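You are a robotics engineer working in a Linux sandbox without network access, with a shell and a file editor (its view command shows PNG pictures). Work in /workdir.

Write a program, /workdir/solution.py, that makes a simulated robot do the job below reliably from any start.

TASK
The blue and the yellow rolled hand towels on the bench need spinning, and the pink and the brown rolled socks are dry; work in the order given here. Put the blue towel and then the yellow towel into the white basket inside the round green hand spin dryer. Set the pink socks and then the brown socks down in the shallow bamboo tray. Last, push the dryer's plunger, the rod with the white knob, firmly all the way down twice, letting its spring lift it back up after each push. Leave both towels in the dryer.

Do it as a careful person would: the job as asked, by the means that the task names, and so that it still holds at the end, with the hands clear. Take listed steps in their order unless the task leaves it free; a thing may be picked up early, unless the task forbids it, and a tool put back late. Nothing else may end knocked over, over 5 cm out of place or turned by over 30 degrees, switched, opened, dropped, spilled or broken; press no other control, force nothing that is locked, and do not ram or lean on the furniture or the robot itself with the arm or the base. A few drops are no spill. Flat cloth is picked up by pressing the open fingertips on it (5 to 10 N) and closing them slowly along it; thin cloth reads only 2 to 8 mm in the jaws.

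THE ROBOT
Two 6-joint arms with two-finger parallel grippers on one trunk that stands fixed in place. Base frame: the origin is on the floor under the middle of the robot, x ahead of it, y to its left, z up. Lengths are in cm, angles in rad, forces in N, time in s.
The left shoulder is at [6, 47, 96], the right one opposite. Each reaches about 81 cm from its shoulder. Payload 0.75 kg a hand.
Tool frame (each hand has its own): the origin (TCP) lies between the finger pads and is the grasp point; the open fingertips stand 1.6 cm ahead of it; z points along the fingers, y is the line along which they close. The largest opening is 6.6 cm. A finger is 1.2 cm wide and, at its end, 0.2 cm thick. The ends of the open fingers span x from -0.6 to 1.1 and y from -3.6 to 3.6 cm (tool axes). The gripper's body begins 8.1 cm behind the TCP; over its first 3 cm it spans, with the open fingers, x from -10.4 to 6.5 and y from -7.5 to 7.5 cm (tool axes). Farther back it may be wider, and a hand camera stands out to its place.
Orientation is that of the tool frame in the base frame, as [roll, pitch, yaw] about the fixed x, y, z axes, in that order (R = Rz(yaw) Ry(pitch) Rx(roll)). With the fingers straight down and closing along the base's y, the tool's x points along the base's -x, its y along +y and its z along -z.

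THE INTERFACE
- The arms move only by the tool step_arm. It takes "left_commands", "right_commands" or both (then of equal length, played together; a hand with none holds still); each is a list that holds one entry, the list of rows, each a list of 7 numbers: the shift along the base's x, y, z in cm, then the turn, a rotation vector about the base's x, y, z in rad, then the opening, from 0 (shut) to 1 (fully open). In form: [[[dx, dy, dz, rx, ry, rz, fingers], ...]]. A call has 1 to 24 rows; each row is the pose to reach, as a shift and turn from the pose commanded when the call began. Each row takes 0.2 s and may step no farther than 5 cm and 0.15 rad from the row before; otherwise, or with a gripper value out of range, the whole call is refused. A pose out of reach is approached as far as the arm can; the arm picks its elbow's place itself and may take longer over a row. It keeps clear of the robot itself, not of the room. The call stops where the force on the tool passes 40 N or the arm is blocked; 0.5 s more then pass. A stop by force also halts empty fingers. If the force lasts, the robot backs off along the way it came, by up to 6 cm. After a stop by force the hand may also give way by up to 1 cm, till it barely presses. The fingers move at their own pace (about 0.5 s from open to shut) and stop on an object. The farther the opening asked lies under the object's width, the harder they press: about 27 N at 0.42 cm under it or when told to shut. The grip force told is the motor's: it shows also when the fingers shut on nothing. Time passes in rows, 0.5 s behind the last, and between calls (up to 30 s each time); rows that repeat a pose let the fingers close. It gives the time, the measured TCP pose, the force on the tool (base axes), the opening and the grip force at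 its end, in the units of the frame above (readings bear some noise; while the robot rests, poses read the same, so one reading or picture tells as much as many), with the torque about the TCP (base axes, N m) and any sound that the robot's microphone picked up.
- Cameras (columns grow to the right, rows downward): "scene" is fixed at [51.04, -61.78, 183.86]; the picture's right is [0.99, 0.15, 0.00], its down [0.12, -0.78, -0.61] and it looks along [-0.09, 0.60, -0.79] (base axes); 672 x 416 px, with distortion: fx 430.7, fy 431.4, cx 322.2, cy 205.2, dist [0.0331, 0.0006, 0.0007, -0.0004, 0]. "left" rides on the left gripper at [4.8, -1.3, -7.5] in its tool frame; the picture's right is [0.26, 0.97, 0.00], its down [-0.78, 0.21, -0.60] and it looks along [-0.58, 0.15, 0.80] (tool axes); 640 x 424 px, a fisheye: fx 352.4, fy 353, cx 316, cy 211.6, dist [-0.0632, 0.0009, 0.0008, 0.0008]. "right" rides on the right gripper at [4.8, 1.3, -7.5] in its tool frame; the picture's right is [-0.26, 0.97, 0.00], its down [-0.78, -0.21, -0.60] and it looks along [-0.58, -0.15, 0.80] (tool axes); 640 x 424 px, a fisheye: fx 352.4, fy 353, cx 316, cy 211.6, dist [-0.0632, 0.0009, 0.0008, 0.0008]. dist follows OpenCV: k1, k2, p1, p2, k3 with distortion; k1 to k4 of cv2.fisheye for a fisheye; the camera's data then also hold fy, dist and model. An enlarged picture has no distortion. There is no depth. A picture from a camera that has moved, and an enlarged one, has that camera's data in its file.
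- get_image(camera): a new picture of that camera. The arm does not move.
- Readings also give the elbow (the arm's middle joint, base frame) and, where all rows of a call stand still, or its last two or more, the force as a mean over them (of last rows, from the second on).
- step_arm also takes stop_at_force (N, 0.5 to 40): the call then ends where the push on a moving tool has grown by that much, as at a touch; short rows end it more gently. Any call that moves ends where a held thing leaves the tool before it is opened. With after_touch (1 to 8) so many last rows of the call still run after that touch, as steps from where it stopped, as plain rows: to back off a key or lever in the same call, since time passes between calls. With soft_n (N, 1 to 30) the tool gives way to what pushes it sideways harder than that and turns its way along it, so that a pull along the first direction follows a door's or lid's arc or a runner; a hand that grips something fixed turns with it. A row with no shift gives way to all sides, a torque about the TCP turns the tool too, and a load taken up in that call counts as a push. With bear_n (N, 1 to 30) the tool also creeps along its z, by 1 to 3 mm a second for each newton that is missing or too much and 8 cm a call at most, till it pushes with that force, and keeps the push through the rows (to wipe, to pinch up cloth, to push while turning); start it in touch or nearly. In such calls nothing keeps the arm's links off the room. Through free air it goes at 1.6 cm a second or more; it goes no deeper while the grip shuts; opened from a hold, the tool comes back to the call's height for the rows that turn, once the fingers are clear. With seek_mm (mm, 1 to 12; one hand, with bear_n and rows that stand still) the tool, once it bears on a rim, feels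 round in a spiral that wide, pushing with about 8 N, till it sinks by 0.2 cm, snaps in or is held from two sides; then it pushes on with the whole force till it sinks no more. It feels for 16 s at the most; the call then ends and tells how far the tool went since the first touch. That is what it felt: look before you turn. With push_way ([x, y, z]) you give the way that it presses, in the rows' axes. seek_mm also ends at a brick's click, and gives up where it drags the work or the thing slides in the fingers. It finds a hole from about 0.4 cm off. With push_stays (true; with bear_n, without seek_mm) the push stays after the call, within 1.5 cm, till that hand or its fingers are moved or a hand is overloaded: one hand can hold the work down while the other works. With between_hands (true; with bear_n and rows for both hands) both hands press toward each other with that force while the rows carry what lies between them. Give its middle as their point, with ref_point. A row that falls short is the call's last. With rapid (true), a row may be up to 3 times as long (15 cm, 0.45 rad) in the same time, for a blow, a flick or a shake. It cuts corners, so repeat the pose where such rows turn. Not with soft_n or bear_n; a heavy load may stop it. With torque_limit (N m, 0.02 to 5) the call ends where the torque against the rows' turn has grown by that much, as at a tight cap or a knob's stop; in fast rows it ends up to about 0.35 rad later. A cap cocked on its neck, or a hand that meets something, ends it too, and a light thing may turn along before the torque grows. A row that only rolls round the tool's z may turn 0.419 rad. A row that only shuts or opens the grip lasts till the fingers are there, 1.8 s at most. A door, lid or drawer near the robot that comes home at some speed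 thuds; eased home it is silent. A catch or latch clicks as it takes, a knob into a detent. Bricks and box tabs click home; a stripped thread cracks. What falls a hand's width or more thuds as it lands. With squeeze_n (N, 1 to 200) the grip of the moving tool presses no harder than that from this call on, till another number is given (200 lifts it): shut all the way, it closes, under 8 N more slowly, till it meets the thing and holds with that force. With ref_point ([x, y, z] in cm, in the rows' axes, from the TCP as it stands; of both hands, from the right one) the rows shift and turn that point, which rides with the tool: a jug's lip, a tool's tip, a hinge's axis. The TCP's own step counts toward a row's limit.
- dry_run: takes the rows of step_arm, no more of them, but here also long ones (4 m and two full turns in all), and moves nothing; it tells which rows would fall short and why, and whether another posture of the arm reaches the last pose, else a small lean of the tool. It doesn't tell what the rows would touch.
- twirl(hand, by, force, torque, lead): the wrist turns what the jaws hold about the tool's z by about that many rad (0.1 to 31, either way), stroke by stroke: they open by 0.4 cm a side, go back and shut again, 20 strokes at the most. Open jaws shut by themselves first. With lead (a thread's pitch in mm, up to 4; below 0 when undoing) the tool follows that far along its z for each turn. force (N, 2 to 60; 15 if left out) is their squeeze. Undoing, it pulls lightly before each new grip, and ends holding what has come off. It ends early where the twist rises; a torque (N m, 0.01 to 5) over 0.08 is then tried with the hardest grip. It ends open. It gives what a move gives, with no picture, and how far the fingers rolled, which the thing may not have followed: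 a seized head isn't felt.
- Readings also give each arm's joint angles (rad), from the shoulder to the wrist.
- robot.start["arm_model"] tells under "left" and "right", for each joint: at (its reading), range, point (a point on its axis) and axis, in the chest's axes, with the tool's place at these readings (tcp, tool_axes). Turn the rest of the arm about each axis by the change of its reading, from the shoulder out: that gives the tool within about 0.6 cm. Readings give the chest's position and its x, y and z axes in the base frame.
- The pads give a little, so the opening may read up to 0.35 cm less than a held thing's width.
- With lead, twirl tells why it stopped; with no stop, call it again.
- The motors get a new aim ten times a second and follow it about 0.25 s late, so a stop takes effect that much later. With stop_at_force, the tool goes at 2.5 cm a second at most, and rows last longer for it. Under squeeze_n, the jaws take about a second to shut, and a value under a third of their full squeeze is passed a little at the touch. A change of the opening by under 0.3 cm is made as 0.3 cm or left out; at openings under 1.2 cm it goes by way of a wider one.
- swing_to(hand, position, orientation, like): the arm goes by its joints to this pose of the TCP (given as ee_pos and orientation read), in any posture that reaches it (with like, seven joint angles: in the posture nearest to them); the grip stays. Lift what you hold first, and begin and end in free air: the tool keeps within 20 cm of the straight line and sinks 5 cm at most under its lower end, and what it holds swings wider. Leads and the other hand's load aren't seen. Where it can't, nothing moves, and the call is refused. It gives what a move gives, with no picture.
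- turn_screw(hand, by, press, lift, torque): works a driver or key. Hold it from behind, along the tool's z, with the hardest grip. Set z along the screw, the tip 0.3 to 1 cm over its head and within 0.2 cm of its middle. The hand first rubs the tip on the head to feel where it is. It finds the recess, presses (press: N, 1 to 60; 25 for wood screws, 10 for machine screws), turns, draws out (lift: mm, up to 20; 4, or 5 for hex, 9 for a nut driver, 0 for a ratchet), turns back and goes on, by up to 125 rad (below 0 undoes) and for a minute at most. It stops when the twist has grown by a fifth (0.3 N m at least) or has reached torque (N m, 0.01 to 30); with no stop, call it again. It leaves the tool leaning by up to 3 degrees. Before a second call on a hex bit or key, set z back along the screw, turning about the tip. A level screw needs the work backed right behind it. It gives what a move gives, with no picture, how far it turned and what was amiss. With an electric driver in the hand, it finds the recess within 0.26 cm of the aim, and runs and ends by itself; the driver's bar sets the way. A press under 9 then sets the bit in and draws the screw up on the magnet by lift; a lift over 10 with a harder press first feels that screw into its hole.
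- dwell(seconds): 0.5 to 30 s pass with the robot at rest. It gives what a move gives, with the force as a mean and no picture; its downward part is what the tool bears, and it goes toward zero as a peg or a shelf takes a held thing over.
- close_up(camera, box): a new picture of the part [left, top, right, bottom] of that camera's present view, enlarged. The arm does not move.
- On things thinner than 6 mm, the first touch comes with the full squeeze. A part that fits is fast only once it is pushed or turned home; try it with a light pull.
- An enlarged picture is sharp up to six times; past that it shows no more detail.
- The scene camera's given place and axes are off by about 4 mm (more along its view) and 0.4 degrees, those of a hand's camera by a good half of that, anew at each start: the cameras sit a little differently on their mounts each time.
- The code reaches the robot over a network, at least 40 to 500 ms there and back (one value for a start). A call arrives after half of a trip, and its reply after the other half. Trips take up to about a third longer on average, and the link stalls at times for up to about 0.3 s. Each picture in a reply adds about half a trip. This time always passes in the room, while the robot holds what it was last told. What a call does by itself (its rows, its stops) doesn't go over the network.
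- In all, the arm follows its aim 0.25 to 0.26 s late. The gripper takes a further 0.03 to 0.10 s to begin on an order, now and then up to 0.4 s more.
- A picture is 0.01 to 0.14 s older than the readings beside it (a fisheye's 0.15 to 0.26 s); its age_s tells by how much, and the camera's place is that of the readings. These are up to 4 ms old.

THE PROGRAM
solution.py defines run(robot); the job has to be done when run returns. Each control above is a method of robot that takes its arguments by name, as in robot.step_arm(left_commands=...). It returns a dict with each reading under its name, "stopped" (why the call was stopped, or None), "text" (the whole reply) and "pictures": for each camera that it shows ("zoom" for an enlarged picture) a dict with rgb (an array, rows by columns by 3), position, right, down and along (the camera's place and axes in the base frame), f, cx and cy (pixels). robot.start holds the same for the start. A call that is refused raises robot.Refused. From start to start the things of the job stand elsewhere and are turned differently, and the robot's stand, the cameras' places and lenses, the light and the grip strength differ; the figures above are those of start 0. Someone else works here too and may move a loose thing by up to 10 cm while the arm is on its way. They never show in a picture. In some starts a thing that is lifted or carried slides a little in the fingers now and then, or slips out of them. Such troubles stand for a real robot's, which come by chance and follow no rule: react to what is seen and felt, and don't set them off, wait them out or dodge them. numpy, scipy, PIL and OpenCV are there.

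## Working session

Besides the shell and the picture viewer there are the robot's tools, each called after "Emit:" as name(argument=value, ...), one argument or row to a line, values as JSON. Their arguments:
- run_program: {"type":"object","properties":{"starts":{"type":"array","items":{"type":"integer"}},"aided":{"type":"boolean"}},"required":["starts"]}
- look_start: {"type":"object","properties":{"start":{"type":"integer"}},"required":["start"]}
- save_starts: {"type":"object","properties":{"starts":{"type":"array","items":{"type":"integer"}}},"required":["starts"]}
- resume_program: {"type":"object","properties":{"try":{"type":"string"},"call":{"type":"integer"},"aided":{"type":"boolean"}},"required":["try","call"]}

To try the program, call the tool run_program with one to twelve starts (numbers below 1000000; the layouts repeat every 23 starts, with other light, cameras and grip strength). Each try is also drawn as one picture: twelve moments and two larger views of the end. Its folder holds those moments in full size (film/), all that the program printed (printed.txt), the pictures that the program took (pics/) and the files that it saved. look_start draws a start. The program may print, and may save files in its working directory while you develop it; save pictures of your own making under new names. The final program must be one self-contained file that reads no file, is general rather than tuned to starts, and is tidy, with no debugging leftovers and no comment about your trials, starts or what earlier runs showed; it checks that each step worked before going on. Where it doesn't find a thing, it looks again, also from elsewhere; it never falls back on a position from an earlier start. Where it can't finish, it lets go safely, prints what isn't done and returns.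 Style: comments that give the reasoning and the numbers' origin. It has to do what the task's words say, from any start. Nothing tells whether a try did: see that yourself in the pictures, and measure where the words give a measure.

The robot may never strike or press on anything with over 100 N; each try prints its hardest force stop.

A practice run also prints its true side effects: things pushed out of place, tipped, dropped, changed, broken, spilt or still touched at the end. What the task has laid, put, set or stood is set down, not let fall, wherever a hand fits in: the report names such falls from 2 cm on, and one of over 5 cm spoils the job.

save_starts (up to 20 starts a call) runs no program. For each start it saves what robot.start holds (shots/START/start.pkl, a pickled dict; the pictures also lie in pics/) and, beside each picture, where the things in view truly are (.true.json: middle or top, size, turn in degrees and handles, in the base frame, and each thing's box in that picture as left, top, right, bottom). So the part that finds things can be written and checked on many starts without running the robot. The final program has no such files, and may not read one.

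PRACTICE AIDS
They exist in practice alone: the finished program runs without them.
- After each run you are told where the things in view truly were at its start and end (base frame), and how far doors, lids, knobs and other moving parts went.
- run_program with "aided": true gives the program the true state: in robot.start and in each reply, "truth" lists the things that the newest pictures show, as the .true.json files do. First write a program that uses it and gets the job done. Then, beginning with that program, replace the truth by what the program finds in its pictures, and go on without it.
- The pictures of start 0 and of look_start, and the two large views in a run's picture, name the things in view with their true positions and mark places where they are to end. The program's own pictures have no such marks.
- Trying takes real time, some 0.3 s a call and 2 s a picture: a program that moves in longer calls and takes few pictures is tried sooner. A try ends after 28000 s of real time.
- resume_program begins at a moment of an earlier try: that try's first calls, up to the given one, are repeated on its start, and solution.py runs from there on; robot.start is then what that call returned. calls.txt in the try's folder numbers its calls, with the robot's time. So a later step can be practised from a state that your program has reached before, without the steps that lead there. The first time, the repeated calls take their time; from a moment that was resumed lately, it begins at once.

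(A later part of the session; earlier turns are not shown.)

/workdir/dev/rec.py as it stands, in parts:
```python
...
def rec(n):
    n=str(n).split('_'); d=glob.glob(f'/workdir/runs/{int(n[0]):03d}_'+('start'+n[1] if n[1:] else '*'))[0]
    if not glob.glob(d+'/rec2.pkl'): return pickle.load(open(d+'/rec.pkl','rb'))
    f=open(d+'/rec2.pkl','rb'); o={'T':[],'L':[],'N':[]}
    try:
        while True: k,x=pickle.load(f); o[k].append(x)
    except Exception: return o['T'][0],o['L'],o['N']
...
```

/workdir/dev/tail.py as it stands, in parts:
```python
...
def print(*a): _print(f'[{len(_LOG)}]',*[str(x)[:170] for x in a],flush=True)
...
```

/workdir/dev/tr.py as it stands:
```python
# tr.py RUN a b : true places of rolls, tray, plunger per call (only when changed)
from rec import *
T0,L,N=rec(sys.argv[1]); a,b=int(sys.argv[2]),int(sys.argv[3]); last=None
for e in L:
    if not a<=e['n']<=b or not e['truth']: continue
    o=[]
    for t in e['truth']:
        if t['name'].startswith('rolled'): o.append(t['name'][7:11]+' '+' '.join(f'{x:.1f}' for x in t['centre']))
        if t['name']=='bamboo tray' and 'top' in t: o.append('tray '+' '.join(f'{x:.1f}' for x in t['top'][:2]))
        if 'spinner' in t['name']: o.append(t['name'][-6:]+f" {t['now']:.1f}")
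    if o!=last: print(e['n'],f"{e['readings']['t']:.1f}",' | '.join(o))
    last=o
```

```bash
cd /workdir/dev; cat src/50_arm.py; cat build.sh tail.py r.py v.py rec.py load.py; ls ../runs
```

```text
# ---------------------------------------------------------------- moving

class Setback(Exception):
    """A step didn't work out; the job looks again and tries anew."""


class Link:
    """The robot and its latest readings."""

    def __init__(self, robot):
        self.robot, self.readings = robot, robot.start

    def call(self, control, **arguments):
        try:
            reply = getattr(self.robot, control)(**arguments)
        except self.robot.Refused as refusal:
            raise Setback(f"{control} was refused: {refusal}") from None
        if "left_width" in reply:
            self.readings = reply
        return reply


# By how much each joint stays behind its command in the way that it moves; fitted to readings in free air.
FRICTION_LAG = np.array([0.0033, 0.018, 0.0075, 0.005, 0.0055, 0.003])
SQUEEZE = 18.0          # holds a roll of 40 g many times over, and leaves it round enough to lie as it is laid


def sag(side, joints):
    """What the command needs on top of the joint angles to carry the arm's weight; from the same fit."""
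    reach = np.linalg.norm((forward(side, joints)[2] - SHOULDER[side])[:2])
    return np.array([0, -0.0005 * reach, -0.0056, 0, 0, 0])


class Arm:
    """One arm. Poses are true ones: `shift` and `twist`, found with its camera, lead there from the readings."""

    def __init__(self, link, side):
        self.link, self.side = link, side
        self.shift, self.twist = np.zeros(3), np.eye(3)
        self.home = self.joints
        self.aim = self.home + sag(side, self.home)
        self.way = np.zeros(6)                  # for each joint, -1 to 1: the way that it last moved
        self.opening = self.width
        self.colour = self.hold = None          # the roll in the fingers
        self.corrections = []                   # joints, shift and twist from earlier looks
        # The straighter the elbow, the larger a force the joints' friction reads as: 30 N at this angle.
        self.easy_bend = 0.92

    @property
    def joints(self):
        # The third reading belongs to no joint, and the left arm counts its rolling joints the other way.
        mirror = -1 if self.side == "left" else 1
        return np.delete(self.link.readings[f"{self.side}_joint angles"], 2) * [mirror, 1, 1, mirror, 1, mirror]

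    @property
    def width(self):
        return self.link.readings[f"{self.side}_width"]

    @property
    def pose(self):
        position, axes, _, _ = forward(self.side, self.joints)
        return position + self.shift, self.twist @ axes

    @property
    def at_home(self):
        return np.abs(self.joints - self.home).max() < 0.1

    def body(self):
        return Body(self, self.width, self.hold.load(self.colour) if self.colour else None)

    def recall_correction(self):
        """The readings' error depends on the posture, so the looks from like postures tell most about it."""
        joints, shifts, twists = zip(*self.corrections)
        weights = (0.2 + ((np.array(joints) - self.joints)[:, :5] ** 2).sum(1)) ** -2
        self.shift = np.average(shifts, 0, weights) * [1, 1, 0.5]       # a picture tells heights least well
        self.twist = Rotation.from_matrix(twists).mean(weights).as_matrix()

    def send(self, aims, **options):
        """Command these joint angles, one in each row."""
        for rows in np.array_split(aims, -(-len(aims) // 23)):
            start, start_axes, _, _ = forward(self.side, self.aim)
            positions, axes, _, _ = forward(self.side, rows)
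            commands = np.column_stack([positions - start, turn_between(start_axes, axes),
                                        np.full(len(rows), min(self.opening / OPENING, 1.0))])
            stopped = self.link.call("step_arm", **{f"{self.side}_commands": [commands.tolist()]}, **options)["stopped"]
            self.aim = self.joints if stopped else rows[-1]
            if stopped:
                if self.joints[2] < self.easy_bend:
                    self.easy_bend = min(self.easy_bend + 0.1, 1.2)
                raise Setback(stopped)

    def follow(self, path, pace):
        """Go along finely spaced joint angles at `pace` cm a row, aiming ahead by what the soft joints lag."""
        unexplained = self.aim - self.joints - sag(self.side, self.joints) - FRICTION_LAG * self.way
        aims = [self.aim]
        for before, joints in zip(path, path[1:]):
            self.way = np.clip(self.way + (joints - before) / 0.003, -1, 1)
            # What the lag had beyond its model is taken to hold nearby only.
            fading = np.exp(-((joints - path[0]) ** 2).sum())
            aims.append(joints + sag(self.side, joints) + FRICTION_LAG * self.way + fading * unexplained)
        aims = np.clip(aims, JOINT_LOW - 0.1, JOINT_HIGH + [0.1, 0.05, 0.1, 0.1, 0.07, 0.1])
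        positions, axes, _, _ = forward(self.side, aims)
        rows = np.append(0, np.cumsum(np.maximum(np.linalg.norm(np.diff(positions, axis=0), axis=1) / pace,
                                                 np.linalg.norm(turn_between(axes[:-1], axes[1:]), axis=1) / 0.13)))
        marks = np.linspace(0, rows[-1], int(rows[-1]) + 2)[1:]
        self.send(np.column_stack([np.interp(marks, rows, angles) for angles in aims.T]))

    def travel(self, goal, obstacles, pace=3.5):
        """Go to these joint angles round what is in the way."""
        path, overlap = plan_route(self.body(), self.joints, goal, obstacles)
        if overlap > 0.8:
            raise Setback(f"the {self.side} arm has no free way")
        self.follow(path, pace)

    def joints_at(self, pose):
        joints, excess = self.body().joints_for(*pose)
        if excess.max() > 2:
            raise Setback(f"the {self.side} arm can't reach there")
        return np.clip(joints, JOINT_LOW, JOINT_HIGH)

    def travel_to(self, pose, obstacles, pace=3.5):
        self.travel(self.joints_at(pose), obstacles, pace)

    def move_to(self, pose, pace=1.5):
        """Go straight to a pose nearby."""
        (start, start_axes), (position, axes) = self.pose, pose
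        t = np.linspace(0, 1, 12)[:, None]
        path = self.joints_at((start + t * (position - start), turn(t * turn_between(start_axes, axes)) @ start_axes))
        path[0] = self.joints
        self.follow(path, pace)

    def settle_at(self, pose, within):
        """Go straight there, and make up for what the joints' friction has left."""
        for _ in range(3):
            self.move_to(pose, 1.2)
            if np.linalg.norm(self.pose[0] - pose[0]) < within:
                return True
        return False

    def press_down(self, distance, pace):
        """Lower the command evenly, whatever the hand meets."""
        position, axes, _, _ = forward(self.side, self.aim)
        drops = np.linspace(0, distance, int(np.ceil(distance / pace)) + 1)[1:, None]
        self.send(inverse(self.side, position - UP * drops, axes)[0])

    def set_fingers(self, opening):
        self.opening = opening
        self.send(self.aim[None], squeeze_n=SQUEEZE)

#!/bin/bash
cd /workdir/dev; cat src/*.py > ../solution.py; [ "$1" = dev ] && cat tail.py >> ../solution.py; python3 -c "import ast;ast.parse(open('../solution.py').read())"; wc -l ../solution.py


# ---- DEV RECORDER
import pickle as _pk, time as _tm, traceback as _tb
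_LOG=[]; _J=[None]
def _save(kind,x):
    with open('rec2.pkl','ab') as f: _pk.dump((kind,x),f)
_call=Link.call
def _rec(self,control,**a):
    r=_call(self,control,**a); j=_J[0]
    e=dict(control=control,args=a if control!='step_arm' else {k:(len(v[0]) if 'commands' in k else v) for k,v in a.items()},n=len(_LOG)+1,
           stack=[f.name for f in _tb.extract_stack()[:-1] if f.name not in('send','follow','persist','work','run','<module>','_run','call')][-5:],
           readings={k:v for k,v in self.readings.items() if k not in('pictures','text','truth','arm_model')},truth=r.get('truth'),stopped=r['stopped'])
    if 'pictures' in r and r['pictures']:
        k,p=next(iter(r['pictures'].items())); p=dict(p); p['png']=cv2.imencode('.png',p.pop('rgb'))[1]; e['pic']=p
    if j: e['state']=dict(arms=[dict(shift=x.shift,twist=x.twist,aim=x.aim,colour=x.colour,hold=x.hold and tuple(x.hold),pose=x.pose) for x in j.arms],
        rolls={c:(x.centre,x.axis) for c,x in j.bench.rolls.items()},unsure=set(j.bench.unsure),tub=j.bench.tub and j.bench.tub.centre,tray=j.bench.tray,plunger=j.bench.plunger_bearing)
    _LOG.append(e); _save('L',e); return r
Link.call=_rec
_init=Job.__init__
def _i(self,robot): _init(self,robot); _J[0]=self
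Job.__init__=_i
_NOTES=[]
def _note(name,f):
    def g(*a,**k):
        r=f(*a,**k); _NOTES.append((len(_LOG),name,{k:v for k,v in vars(r).items() if k not in('roll','hold')}|({'hold':tuple(r.hold)} if hasattr(r,'hold') else {}))); _save('N',_NOTES[-1]); return r
    return g
plan_rake,plan_grasp,plan_release,plan_relay,plan_push,plan_view=[_note(f.__name__,f) for f in (plan_rake,plan_grasp,plan_release,plan_relay,plan_push,plan_view)]
_print=print
def print(*a): _print(f'[{len(_LOG)}]',*[str(x)[:170] for x in a],flush=True)
_run=run
def run(robot):
    _save('T',robot.start.get('truth')); _run(robot)
from rec import *
T0,L,N=rec(sys.argv[1]); a,b=(int(sys.argv[2]),int(sys.argv[3])) if len(sys.argv)>2 else (0,9999)
f=lambda v,d=1:' '.join(f'{x:.{d}f}' for x in v)
for k,e in enumerate(L):
    if not a<=e['n']<=b: continue
    r=e['readings']; s=e.get('state'); o=f"{e['n']} {r['t']:.0f}s {'/'.join(e['stack'][-3:])}"
    nx=L[min(k+1,len(L)-1)]['state']
    if e['control']=='step_arm':
        sd='left' if 'left_commands' in e['args'] else 'right'; i=SIDES.index(sd)
        o+=f" {sd[0]}x{e['args'][sd+'_commands']} at {f(s['arms'][i]['pose'][0])} w{r[sd+'_width']:.1f} F {f(r[sd+'_wrist_force'],0)}"+(' STOP' if e['stopped'] else '')
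    elif e['args'].get('camera') in SIDES:
        i=SIDES.index(e['args']['camera']); A=nx['arms'][i]
        o+=f" {e['args']['camera'][0]} shift {f(A['shift'])} twist {f(np.degrees(Rotation.from_matrix(A['twist']).as_rotvec()))}"
    if e['control']!='step_arm':
        for c,(p,ax) in nx['rolls'].items():
            if c not in s['rolls'] or np.linalg.norm(p-s['rolls'][c][0])>.05 : o+=f" {c[:2]}({f(p[:2])})"
        if nx['unsure']!=s['unsure']: o+=' unsure='+','.join(c[:2] for c in nx['unsure'])
        if nx['tray'] is not None and (s['tray'] is None or (nx['tray']!=s['tray']).any()): o+=f" tray({f(nx['tray'],2)})"
        if nx['tub'] is not None and (s['tub'] is None or (nx['tub']!=s['tub']).any()): o+=f" tub({f(nx['tub'][:2])})"
    print(o)
    for n,name,v in N:
        if n==e['n'] and len(sys.argv)>4: print('     ',name,f"c{v['cost']:.1f}",f(v['values'],2) if 'values' in v else '', 'pos '+f(v['pose'][0]) if 'pose' in v else '')
# v.py RUN cols width calls...  : pictures with the state after the look drawn in (green) and the truth (red dot)
from rec import *
T0,L,N=rec(sys.argv[1]); ims=[]
def draw(im,p,c,col):
    a=unit(np.cross(c.axis,[.1,.2,.9])); b=np.cross(c.axis,a); t=np.linspace(0,2*np.pi,40)[:,None]
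    for s,r in ((1,c.radius),(-1,c.foot)):
        cv2.polylines(im,[p.project(c.centre+s*c.half*c.axis+r*(np.cos(t)*a+np.sin(t)*b)).round().astype(np.int32)],True,col,1)
for n in sys.argv[4:]:
    m=n.endswith('m'); n=int(n.rstrip('m'))
    e=L[n-1]; s=L[min(n,len(L)-1)]['state']; p=Picture(pic(e)); cam=e['args']['camera']
    if cam in SIDES:
        A=s['arms'][SIDES.index(cam)]; r=e['readings']; pos=np.array(r[cam+'_ee_pos']); p.hide_fingers(pos,Rotation.from_euler('xyz',r[cam+'_orientation']).as_matrix(),r[cam+'_width']); p.shift(pos,A['shift'],Rotation.from_matrix(A['twist']).as_rotvec())
    im=maskimg(p) if m else (255*(p.rgb[...,::-1]/255.)**.8).astype(np.uint8).copy()
    held=[a['colour'] for a in s['arms']]
    for c,(x,ax) in s['rolls'].items():
        if c not in held: draw(im,p,Cylinder(x,ax,*ROLL_SIZE[c]),(0,0,255))
    for a in s['arms']:
        if a['colour']: l=Hold(*a['hold']).load(a['colour']); draw(im,p,l.moved(a['pose'][0]+a['pose'][1]@l.centre,a['pose'][1]@l.axis),(255,0,255))
    if s['tub'] is not None: draw(im,p,standing_tub(s['tub']),(0,0,255)); draw(im,p,raised_knob(s['tub'][:2]+16.5*heading(s['plunger'])[:2]),(0,0,255))
    if s['tray'] is not None:
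        k=np.array([[1,1],[1,-1],[-1,-1],[-1,1],[1,1]])*TRAY_HALF@about(2,s['tray'][2])[:2,:2].T+s['tray'][:2]; k=np.concatenate([np.linspace(a,b,10) for a,b in zip(k,k[1:])])
        cv2.polylines(im,[p.project(np.c_[k,np.full(len(k),TRAY_TOP)]).round().astype(np.int32)],False,(0,0,255),1)
    cv2.putText(im,f"{n} {cam} {e['stack'][-3]}",(5,18),0,.6,(0,255,255),2); ims.append(im)
cv2.imwrite('a.png',mont(ims,int(sys.argv[2]),int(sys.argv[3])))
from load import *
import sys
def rec(n):
    n=str(n).split('_'); d=glob.glob(f'/workdir/runs/{int(n[0]):03d}_'+('start'+n[1] if n[1:] else '*'))[0]
    if not glob.glob(d+'/rec2.pkl'): return pickle.load(open(d+'/rec.pkl','rb'))
    f=open(d+'/rec2.pkl','rb'); o={'T':[],'L':[],'N':[]}
    try:
        while True: k,x=pickle.load(f); o[k].append(x)
    except Exception: return o['T'][0],o['L'],o['N']
def pic(e):
    p=dict(e['pic']); p['rgb']=cv2.imdecode(p['png'],1); return p
def look_of(L,n,after=True):
    e=L[n-1]; s=L[min(n,len(L)-1) if after else n-1]['state']; p=Picture(pic(e)); cam=e['args']['camera']
    if cam in SIDES:
        A=s['arms'][SIDES.index(cam)]; r=e['readings']; pos=np.array(r[cam+'_ee_pos']); p.hide_fingers(pos,Rotation.from_euler('xyz',r[cam+'_orientation']).as_matrix(),r[cam+'_width']); p.shift(pos,A['shift'],Rotation.from_matrix(A['twist']).as_rotvec())
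    return p,s
import glob,pickle,json,numpy as np,cv2
src=''.join(open(f).read() for f in sorted(glob.glob('/workdir/dev/src/*.py')))
exec(compile(src,'src','exec'))
np.set_printoptions(precision=2,suppress=True,linewidth=200)
COL=dict(green=(0,255,0),blue=(255,80,0),pink=(255,0,255),yellow=(0,255,255),brown=(0,0,255),white=(255,255,255),black=(0,0,0),wood=(120,150,170))
def maskimg(p):
    o=np.full(p.rgb.shape,70,np.uint8)
    for k in ['wood','white','black','green','blue','pink','yellow','brown']: o[p.masks[k]]=COL[k]
    return o
def mont(ims,cols,w=None):
    if w: ims=[cv2.resize(i,(w,int(w*.64)),interpolation=cv2.INTER_AREA) for i in ims]
    ims=list(ims)
    while len(ims)%cols: ims.append(np.zeros_like(ims[0]))
    return np.vstack([np.hstack(ims[i:i+cols]) for i in range(0,len(ims),cols)])
def start(i): return pickle.load(open(f'/workdir/shots/{i}/start.pkl','rb'))
_T=None
def truth(i):
    T=[]
    for j in (i%23,i%23+23):
        for c in ('scene','left','right'):
            try: t=json.load(open(f'/workdir/shots/{j}/pics/000_{c}.true.json'))['things']
            except: continue
            if sum(x['name'].startswith('rolled') for x in t)==4 and not T: T=t
    tw=[t for t in T if t['name']=='rolled hand towel']; so=[t for t in T if t['name']=='rolled sock pair']
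    o={k:lying_roll(k,t['centre'],np.radians(t['yaw']+90)) for k,t in zip(['blue','yellow','pink','brown'],tw+so)}
    d=[t for t in T if t['name']=='hand spin dryer'][0]; k=np.array([t for t in T if t['name']=='spinner plunger'][0]['centre'])
    o['tub']=standing_tub(np.array(d['centre'])-1.3*heading(np.radians(d['yaw']))); o['knob']=raised_knob(k)
    o['tray']=np.array([t for t in T if t['name']=='bamboo tray'][0]['top'])
    return o
003_start19
004_start4
005_start19
006_start20
007_start4
008_start0
008_start11
008_start5
009_start0
010_start20
010_start5
011_start20
012_start20
013_start0
013_start10
013_start11
013_start13
013_start16
013_start17
014_start21
014_start22
014_start24
014_start25
014_start26
014_start29
014_start30
014_start32
014_start35
```

```bash
cd /workdir/dev; python3 r.py 14_35 1 200 | grep -v " [lr]x[0-9]" ; python3 v.py 14_35 2 672 1 2 3; python3 -c "
from rec import *
T0,L,N=rec('14_35')
for t in T0: print(t)
"
```

```text
1 0s survey/pictures/scene_picture tray(51.60 24.95 1.57) tub(40.6 -19.7)
2 0s survey/glance/scene_picture bl(38.5 7.1) ye(58.5 7.1) pi(37.6 19.5) br(35.8 29.4) unsure=
3 0s locate/glance/scene_picture
5 8s inspect/look/hand_picture r shift 0.1 0.2 0.1 twist 1.3 0.9 -0.7 bl(38.4 7.2)
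7 19s look_again/look/hand_picture r shift -0.2 0.3 -0.5 twist 2.5 2.0 -1.5 bl(38.7 6.9) ye(58.3 7.1) pi(37.7 19.7) br(35.8 29.4)
9 23s look_again/look/hand_picture r shift -0.2 0.4 -0.7 twist 2.4 1.5 -1.5 bl(38.9 6.7) ye(58.2 7.2) pi(37.5 19.5)
14 36s put_down/glance/scene_picture
15 36s put_down/look/hand_picture r shift 0.0 0.3 -0.0 twist 1.6 1.4 -0.7
22 54s inspect/look/hand_picture r shift -0.1 0.3 -0.2 twist 2.1 1.7 -1.6 bl(37.2 -19.4) ye(58.4 7.4) unsure=
23 54s locate/glance/scene_picture
24 54s locate/glance/scene_picture
28 70s inspect/look/hand_picture l shift -0.1 1.1 -0.3 twist -0.8 0.5 1.0 ye(58.1 7.2) br(35.9 29.1)
30 77s look_again/look/hand_picture l shift -0.0 1.0 -0.7 twist -1.8 0.7 1.5 ye(58.2 7.4)
32 80s look_again/look/hand_picture l shift -0.1 0.8 -0.7 twist -2.1 0.8 1.5 ye(58.3 7.6)
37 89s put_down/glance/scene_picture
38 89s put_down/look/hand_picture l shift -0.0 1.2 -0.5 twist -2.3 0.4 1.7 pi(37.5 18.9)
43 98s locate/glance/scene_picture
46 114s look_again/look/hand_picture r shift 0.1 0.1 -0.7 twist 1.8 2.0 -1.7 ye(36.9 5.1) pi(36.1 21.3) br(36.0 28.0)
48 117s look_again/look/hand_picture r shift 0.2 0.1 -0.8 twist 1.6 1.8 -1.7 ye(36.7 4.8) pi(36.2 21.1)
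53 130s put_down/glance/scene_picture
54 130s put_down/look/hand_picture r shift 0.1 0.4 -0.1 twist 2.6 1.7 -2.6 bl(37.0 -19.6)
61 147s inspect/look/hand_picture r shift 0.1 0.4 -0.3 twist 2.0 1.7 -1.5 bl(37.1 -19.5) ye(43.5 -17.5) unsure=
62 147s locate/glance/scene_picture
63 147s locate/glance/scene_picture
64 147s _run_code/deliver/scene_picture tray(51.60 24.45 1.57)
67 162s look_again/look/hand_picture l shift -0.3 1.2 -0.4 twist -1.0 0.3 1.4 pi(37.5 19.9)
71 166s locate/glance/scene_picture
72 166s _run_code/deliver/scene_picture tray(51.60 24.95 1.57)
74 172s look_again/look/hand_picture l shift -0.1 1.0 -0.1 twist 0.0 0.6 1.2 br(35.8 29.5)
76 175s look_again/look/hand_picture l shift -0.1 1.0 -0.0 twist 0.2 0.7 1.2 pi(37.6 19.8) br(35.9 29.5)
82 189s put_down/glance/scene_picture tray(51.34 24.71 1.52)
83 189s put_down/look/hand_picture l shift -0.0 1.1 -0.2 twist -0.7 0.3 2.1
89 201s inspect/look/hand_picture l shift 0.3 1.1 -0.3 twist -1.1 1.3 1.8 pi(51.4 20.4) br(35.7 29.4) unsure= tray(52.10 24.20 1.57)
90 201s locate/glance/scene_picture
91 201s locate/glance/scene_picture
92 201s _run_code/deliver/scene_picture unsure=pi tray(49.81 7.49 -0.02)
94 210s look_again/look/hand_picture l shift -0.1 0.9 -0.1 twist -0.5 1.3 1.3 br(35.6 29.5)
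96 212s look_again/look/hand_picture l shift -0.2 0.9 -0.1 twist -0.6 1.1 1.3 br(35.7 29.5)
101 223s put_down/glance/scene_picture pi(51.8 20.1) unsure=
102 223s put_down/look/hand_picture l shift 0.1 1.0 -0.2 twist -0.6 -0.7 1.9
108 235s inspect/look/hand_picture l shift 0.1 1.4 -0.3 twist -1.6 -0.2 0.3 pi(51.6 20.1) br(47.2 7.3) tray(53.31 6.74 0.00)
109 235s locate/glance/scene_picture br(46.6 7.3)
111 241s inspect/look/hand_picture l shift -0.3 1.2 -0.1 twist -1.0 -0.4 -0.3 ye(43.5 -17.2) br(46.9 7.4) unsure=
112 241s locate/glance/scene_picture
113 241s _run_code/deliver/scene_picture tray(52.81 6.99 0.00)
115 248s look_again/look/hand_picture l shift 0.1 0.8 -0.3 twist -0.5 0.8 1.5 pi(51.4 20.3) br(47.2 7.5)
117 251s look_again/look/hand_picture l shift 0.1 0.8 -0.3 twist -0.6 0.8 1.5 br(47.4 7.6)
123 266s put_down/glance/scene_picture
124 266s put_down/look/hand_picture l shift 0.2 1.0 -0.2 twist -0.1 0.5 0.5 br(47.3 7.6)
130 279s inspect/look/hand_picture l shift 0.2 1.0 -0.5 twist -1.3 0.7 0.8 pi(55.6 6.4) br(46.1 7.2) unsure= tray(51.30 6.82 3.09)
131 279s locate/glance/scene_picture
132 279s pump/glance/scene_picture
135 289s find_knob/look/hand_picture r shift 0.1 0.3 -0.2 twist 2.1 0.1 -1.1 bl(59.3 -41.4) ye(43.6 -17.1)
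146 308s find_knob/look/hand_picture r shift 0.0 0.3 -0.2 twist 1.8 -0.4 -1.0 bl(46.2 -16.5)
157 328s find_knob/look/hand_picture r shift 0.1 0.3 -0.2 twist 1.9 -0.4 -0.6 bl(47.7 -16.7)
158 328s _run_code/glance/scene_picture
{'name': 'rolled hand towel', 'centre': [38.6, 6.9, 87.1], 'size': [4.2, 12.5, 4.1], 'yaw': -144.0, 'tilt': 0, 'foot_top_z': [85.0, 89.1]}
{'name': 'hand spin dryer', 'centre': [40.5, -21.3, 95.0], 'size': [37.4, 26.0, 20.0], 'yaw': -90.0, 'tilt': 0, 'foot_top_z': [85.0, 105.0]}
{'name': 'rolled hand towel', 'centre': [58.5, 6.7, 87.1], 'size': [4.2, 12.5, 4.1], 'yaw': -46.0, 'tilt': 0, 'foot_top_z': [85.0, 89.1]}
{'name': 'rolled sock pair', 'centre': [37.8, 19.1, 87.7], 'size': [5.5, 8.5, 5.4], 'yaw': 92.0, 'tilt': 0, 'foot_top_z': [85.0, 90.4]}
{'name': 'bamboo tray', 'top': [52.0, 25.0, 85.4], 'size': [18.0, 13.0], 'yaw': -90.0}
{'name': 'rolled sock pair', 'centre': [36.1, 29.1, 87.7], 'size': [5.5, 8.5, 5.4], 'yaw': 68.0, 'tilt': 0, 'foot_top_z': [85.0, 90.4]}
{'name': 'spinner plunger', 'centre': [40.5, -36.5, 105.5], 'handles': [[40.5, -36.5, 107.5]], 'moves': 'slides', 'axis': [0.0, 0.0, -1.0], 'now': -0.0, 'shut_open': [0.0, 7.0]}
{'name': 'hand spinner basket', 'centre': [40.5, -20.0, 94.7], 'moves': 'turns', 'axis': [0.0, 0.0, 1.0], 'pivot': [40.5, -20.0, 89.5], 'now': -0.0, 'shut_open': [0.0, 360.0]}
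{'name': 'bamboo tray', 'centre': [52.0, 25.0, 85.9], 'size': [20.0, 15.0, 1.8], 'yaw': -90.0, 'tilt': 0, 'foot_top_z': [85.0, 86.8]}
```

View /workdir/dev/a.png

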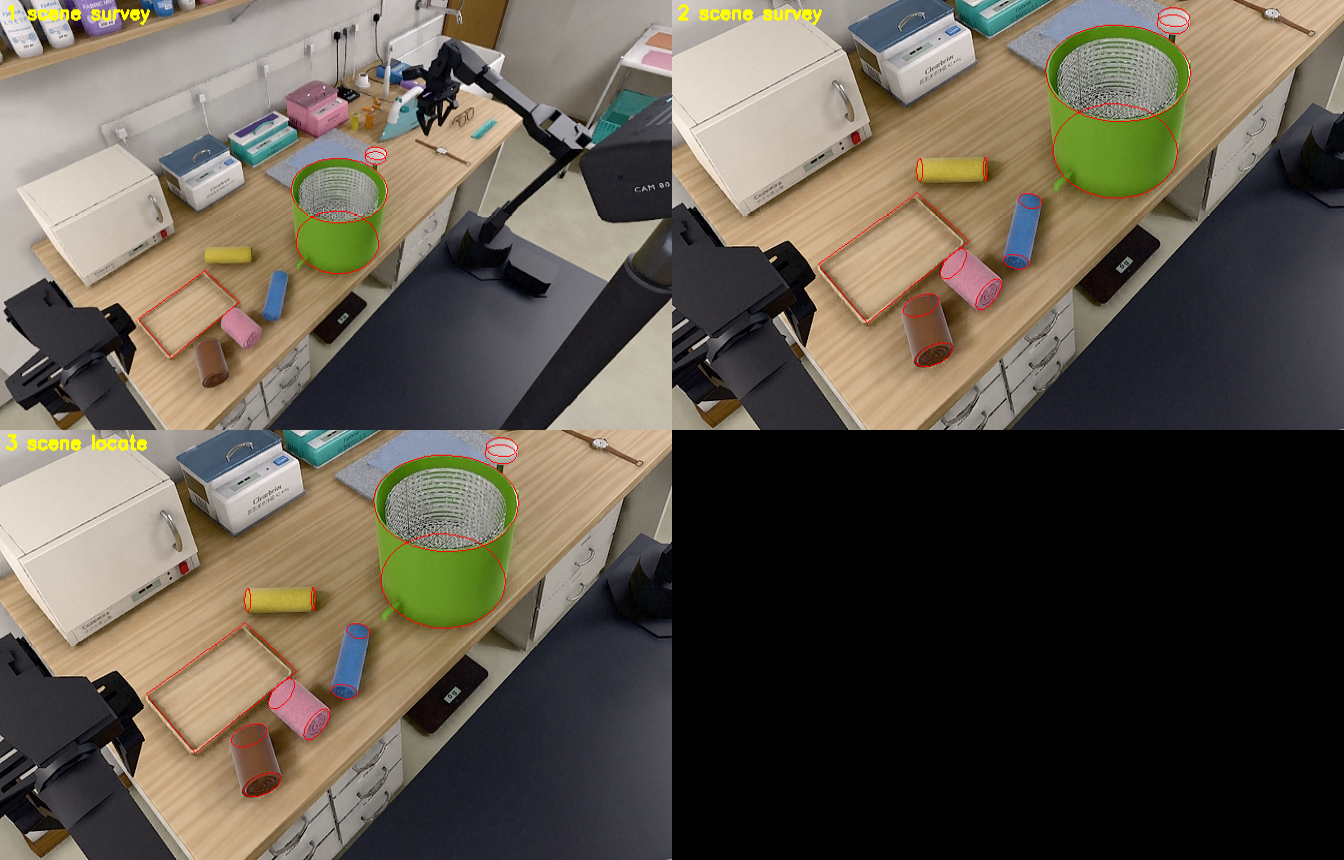

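```bash
cd /workdir/dev; python3 v.py 14_35 2 672 89 92 108 113 130 135
```

```text
(no output)
```

View /workdir/dev/a.png

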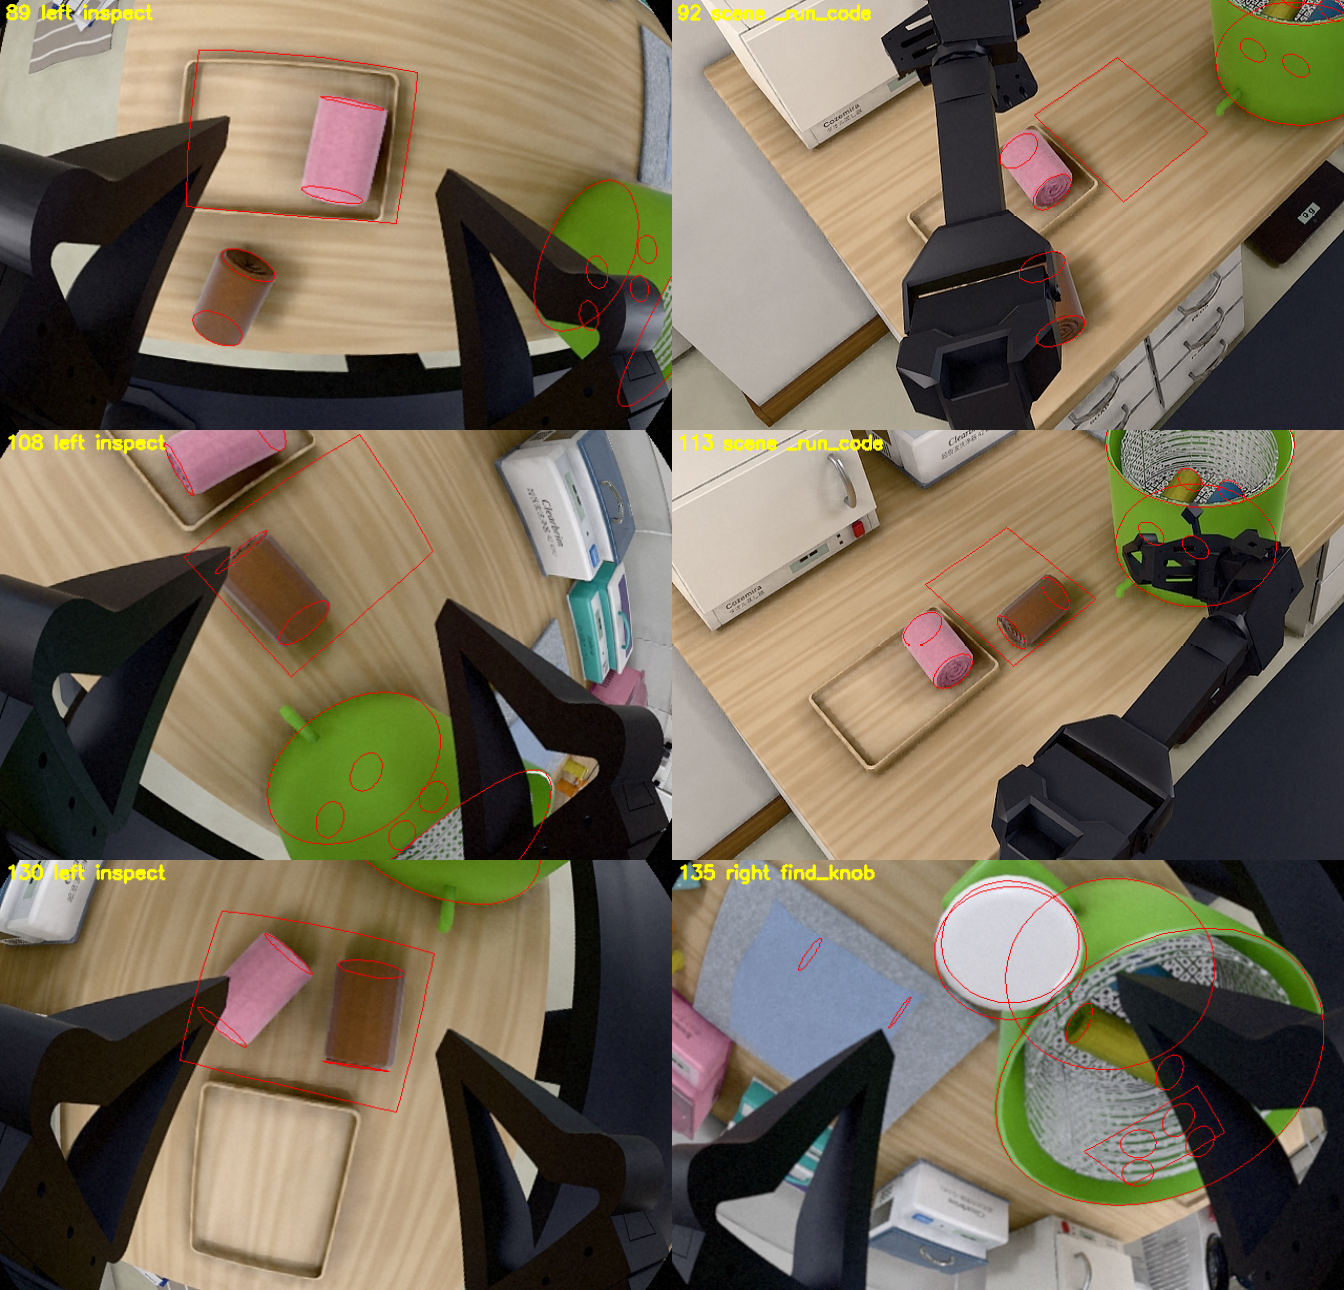

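```bash
cd /workdir/dev; python3 r.py 14_30 1 60; cat ../runs/014_start30/printed.txt; python3 tr.py 14_30 24 45 | head -60
```

```text
1 0s survey/pictures/scene_picture tray(56.85 18.65 1.57) tub(45.9 -25.9)
2 0s survey/glance/scene_picture bl(42.3 -0.8) ye(57.2 3.8) pi(38.1 19.3) br(37.3 30.1) unsure=
3 0s locate/glance/scene_picture
4 8s travel/travel_to/travel rx6 at 38.1 -32.7 121.8 w6.6 F -16 -4 -18
5 8s inspect/look/hand_picture r shift 0.5 -1.3 -0.0 twist -0.4 -0.9 -1.1 bl(42.3 -1.0)
6 17s travel/travel_to/travel rx14 at 41.0 -2.2 95.5 w6.6 F 3 6 6
7 17s look_again/look/hand_picture r shift 0.4 -0.4 0.1 twist 0.1 -0.6 0.4 bl(42.4 -1.3) ye(57.2 3.4)
8 19s deliver/pick/move_to rx3 at 41.8 -1.9 91.5 w6.6 F 3 5 6
9 19s look_again/look/hand_picture r shift 0.3 -0.3 0.1 twist 0.3 -0.8 0.3 bl(42.5 -1.2) ye(57.4 3.5)
10 22s pick/settle_at/move_to rx4 at 42.5 -1.3 87.1 w6.6 F -5 -6 2
11 26s deliver/pick/set_fingers rx1 at 42.7 -1.1 87.2 w1.5 F -7 -9 1
12 28s deliver/pick/move_to rx6 at 41.0 -2.4 94.7 w1.2 F -2 -3 -9
13 36s travel/travel_to/travel rx22 at 48.3 -27.8 109.9 w1.3 F -3 -1 -0
14 36s put_down/glance/scene_picture
15 36s put_down/look/hand_picture r shift 0.6 -0.7 0.2 twist -0.6 -1.6 0.0
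16 42s lay_down/travel_to/travel rx10 at 48.6 -27.4 97.0 w1.3 F 2 3 6
17 44s lay_down/settle_at/move_to rx4 at 48.4 -27.7 92.6 w1.3 F 4 3 7
18 45s put_down/lay_down/set_fingers rx1 at 48.4 -27.7 92.5 w5.2 F -2 0 -0
19 47s put_down/lay_down/move_to rx5 at 48.5 -27.6 96.7 w5.2 F -2 -1 -10
20 51s put_down/travel_to/travel rx7 at 48.4 -28.0 110.1 w5.2 F -2 -3 -9
21 53s travel/travel_to/travel rx5 at 46.2 -21.1 114.1 w6.6 F 4 4 -2
22 53s inspect/look/hand_picture r shift 0.3 -0.7 -0.2 twist -1.1 -1.0 -0.7 bl(49.0 -27.6) pi(38.1 19.3) unsure=
23 53s locate/glance/scene_picture
24 53s locate/glance/scene_picture
25 63s travel/go_home/travel rx18 at 30.3 -47.8 115.8 w6.6 F 10 1 8
26 66s travel/travel_to/travel lx11 at 40.0 13.1 110.0 w6.6 F -16 12 -9
27 66s inspect/look/hand_picture l shift -0.2 -0.3 -0.1 twist 0.6 -4.0 -0.3 ye(57.4 3.9) pi(37.9 19.4) br(37.7 29.9)
28 72s travel/travel_to/travel lx9 at 50.1 4.0 94.5 w6.6 F -1 1 4
29 72s look_again/look/hand_picture l shift -0.6 -0.9 0.2 twist -3.5 -3.5 -3.2 unsure=ye
30 73s _run_code/recover/set_fingers lx1 at 49.6 3.5 94.7 w6.6 F 0 -0 5
31 74s _run_code/recover/move_to lx1 at 49.7 3.4 94.7 w6.6 F -0 0 5
32 75s _run_code/recover/set_fingers rx1 at 30.1 -47.8 115.7 w6.6 F 5 1 1
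33 75s locate/glance/scene_picture ye(57.1 3.9) unsure=
34 79s travel/travel_to/travel lx1 at 49.7 4.3 94.3 w6.6 F 1 -0 5
35 79s look_again/look/hand_picture l shift -0.6 -1.2 0.3 twist -2.4 -5.2 -5.4 ye(57.0 4.2)
36 81s deliver/pick/move_to lx4 at 53.1 4.5 90.9 w6.6 F -14 18 -1
37 81s look_again/look/hand_picture l shift -0.6 -1.2 0.3 twist -2.4 -5.2 -5.4 unsure=ye
38 83s _run_code/recover/set_fingers lx1 at 53.2 4.5 90.9 w6.6 F -13 17 0
39 84s _run_code/recover/move_to lx5 at 49.5 4.7 93.6 w6.6 F 14 -18 -3
40 85s _run_code/recover/set_fingers rx1 at 30.1 -47.9 115.7 w6.6 F 2 1 0
41 85s locate/glance/scene_picture ye(57.2 4.0) unsure=
42 89s travel/travel_to/travel lx1 at 49.7 4.7 93.8 w6.6 F 7 -11 -4
43 89s look_again/look/hand_picture l shift -0.6 -1.3 0.3 twist -1.7 -5.8 -5.3 ye(57.2 4.2)
44 92s deliver/pick/move_to lx5 at 53.3 4.1 91.8 w6.6 F -14 17 0
45 92s look_again/look/hand_picture l shift -0.5 -1.3 0.3 twist -1.7 -5.8 -5.3 ye(57.2 4.3)
46 94s pick/settle_at/move_to lx5 at 57.0 4.1 87.6 w6.6 F -18 20 1
47 97s deliver/pick/set_fingers lx1 at 57.2 4.3 87.6 w1.7 F -15 17 2
48 99s deliver/pick/move_to lx6 at 49.7 4.8 93.2 w1.4 F 14 -18 -4
49 102s travel/travel_to/travel lx5 at 42.3 -0.7 96.2 w1.3 F -10 22 -3
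50 102s put_down/glance/scene_picture
51 102s put_down/look/hand_picture l shift -0.7 -1.5 0.2 twist -0.3 -6.6 -5.9
52 104s lay_down/travel_to/travel lx3 at 42.7 -1.1 91.9 w1.3 F -10 21 0
53 106s lay_down/settle_at/move_to lx4 at 42.5 -1.0 87.9 w1.3 F 1 -3 6
54 107s put_down/lay_down/set_fingers lx1 at 42.5 -1.0 87.4 w5.2 F 3 -6 3
55 109s put_down/lay_down/move_to lx5 at 42.5 -1.0 91.6 w5.2 F 1 -1 -8
56 109s locate/glance/scene_picture
57 117s travel/go_home/travel lx17 at 29.0 45.4 115.9 w5.2 F 10 -1 8
58 123s travel/travel_to/travel rx17 at 41.2 -1.8 95.1 w6.6 F -15 -22 -5
59 123s look_again/look/hand_picture r shift 0.2 -0.5 -0.4 twist -0.0 -0.8 -0.3 ye(42.4 -2.6) pi(38.1 18.1)
60 126s deliver/pick/move_to rx3 at 41.5 -2.5 91.7 w6.6 F -1 -2 4
[29] deliver yellow: the yellow roll is no longer there
[37] deliver yellow: the yellow roll is no longer there
[150] Done.
24 53.1 hand 48.7 -26.8 92.1 | hand 57.1 4.4 87.1 | sock 38.0 19.8 87.7 | tray 57.0 20.0 | sock 37.5 30.6 87.7 | lunger -0.0 | basket 0.0
```

```bash
cd /workdir/dev; python3 r.py 14_21 24 50; cat ../runs/014_start21/printed.txt; cat tr.py
```

```text
24 55s put_down/travel_to/travel lx7 at 34.2 -5.8 109.2 w5.2 F 12 -27 11
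25 58s travel/travel_to/travel lx14 at 26.8 2.5 113.9 w6.6 F 11 -18 7
26 58s inspect/look/hand_picture l shift 0.4 0.2 -0.4 twist 3.2 -4.0 -3.6 bl(34.7 -9.7) ye(62.5 18.1) unsure=
27 58s locate/glance/scene_picture ye(59.6 17.0)
28 58s locate/glance/scene_picture
29 68s travel/travel_to/travel lx13 at 55.4 16.1 95.5 w6.6 F 2 -2 6
30 68s look_again/look/hand_picture l shift 0.1 0.9 0.1 twist 0.6 -3.4 -3.0 ye(59.5 17.4)
31 70s deliver/pick/move_to lx4 at 57.3 17.0 91.4 w6.6 F -19 14 -1
32 70s look_again/look/hand_picture l shift 0.0 0.8 0.3 twist 0.6 -3.6 -3.0 ye(60.5 17.8)
33 71s deliver/pick/move_to lx2 at 57.9 17.4 90.6 w6.6 F 22 -16 -1
34 71s look_again/look/hand_picture l shift -0.1 0.7 0.3 twist 0.5 -3.5 -3.1 ye(61.0 18.2)
35 73s deliver/pick/move_to lx1 at 58.1 17.6 91.3 w6.6 F 22 -17 -1
36 73s look_again/look/hand_picture l shift 0.0 0.8 0.3 twist 0.6 -3.5 -3.0 ye(60.3 18.0)
37 74s deliver/pick/move_to lx2 at 57.8 17.5 91.7 w6.6 F -18 13 -2
38 74s look_again/look/hand_picture l shift 0.1 0.8 0.1 twist 0.7 -3.7 -3.0 ye(59.4 17.6)
39 76s deliver/pick/move_to lx1 at 57.3 17.2 91.5 w6.6 F -21 15 -3
40 76s _run_code/recover/set_fingers lx1 at 57.3 17.1 91.6 w6.6 F -20 15 -3
41 78s _run_code/recover/move_to lx5 at 55.0 16.7 95.1 w6.6 F 10 -6 -5
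42 79s _run_code/recover/set_fingers rx1 at 30.0 -47.1 115.8 w6.6 F 0 1 -1
43 79s locate/glance/scene_picture
44 82s travel/travel_to/travel lx1 at 55.6 16.9 95.6 w6.6 F 23 -18 2
45 82s look_again/look/hand_picture l shift 0.2 1.1 -0.1 twist 1.1 -3.0 -2.9 ye(59.3 17.3)
46 84s deliver/pick/move_to lx4 at 57.2 17.0 91.9 w6.6 F -19 13 -1
47 84s look_again/look/hand_picture l shift 0.2 1.0 0.1 twist 1.1 -3.3 -2.9 ye(59.2 17.4)
48 86s pick/settle_at/move_to lx5 at 58.9 17.0 87.4 w6.6 F -18 12 0
49 90s deliver/pick/set_fingers lx1 at 59.0 17.1 87.4 w1.5 F -13 10 0
50 92s deliver/pick/move_to lx6 at 55.0 17.0 94.4 w1.4 F 13 -9 -3
[39] deliver yellow: the yellow roll doesn't lie still
[127] Done.
# tr.py RUN a b : true places of rolls, tray, plunger per call (only when changed)
from rec import *
T0,L,N=rec(sys.argv[1]); a,b=int(sys.argv[2]),int(sys.argv[3]); last=None
for e in L:
    if not a<=e['n']<=b or not e['truth']: continue
    o=[]
    for t in e['truth']:
        if t['name'].startswith('rolled'): o.append(t['name'][7:11]+' '+' '.join(f'{x:.1f}' for x in t['centre']))
        if t['name']=='bamboo tray' and 'top' in t: o.append('tray '+' '.join(f'{x:.1f}' for x in t['top'][:2]))
        if 'spinner' in t['name']: o.append(t['name'][-6:]+f" {t['now']:.1f}")
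    if o!=last: print(e['n'],f"{e['readings']['t']:.1f}",' | '.join(o))
    last=o
```

```bash
cd /workdir/dev; python3 v.py 14_30 2 640 29 29m 37 37m; cp a.png m0.png; python3 v.py 14_21 2 640 32 32m 34 34m; python3 -c "
import cv2,numpy as np
cv2.imwrite('a.png',np.vstack([cv2.imread('m0.png'),cv2.imread('a.png')]))"
```

```text
(no output)
```

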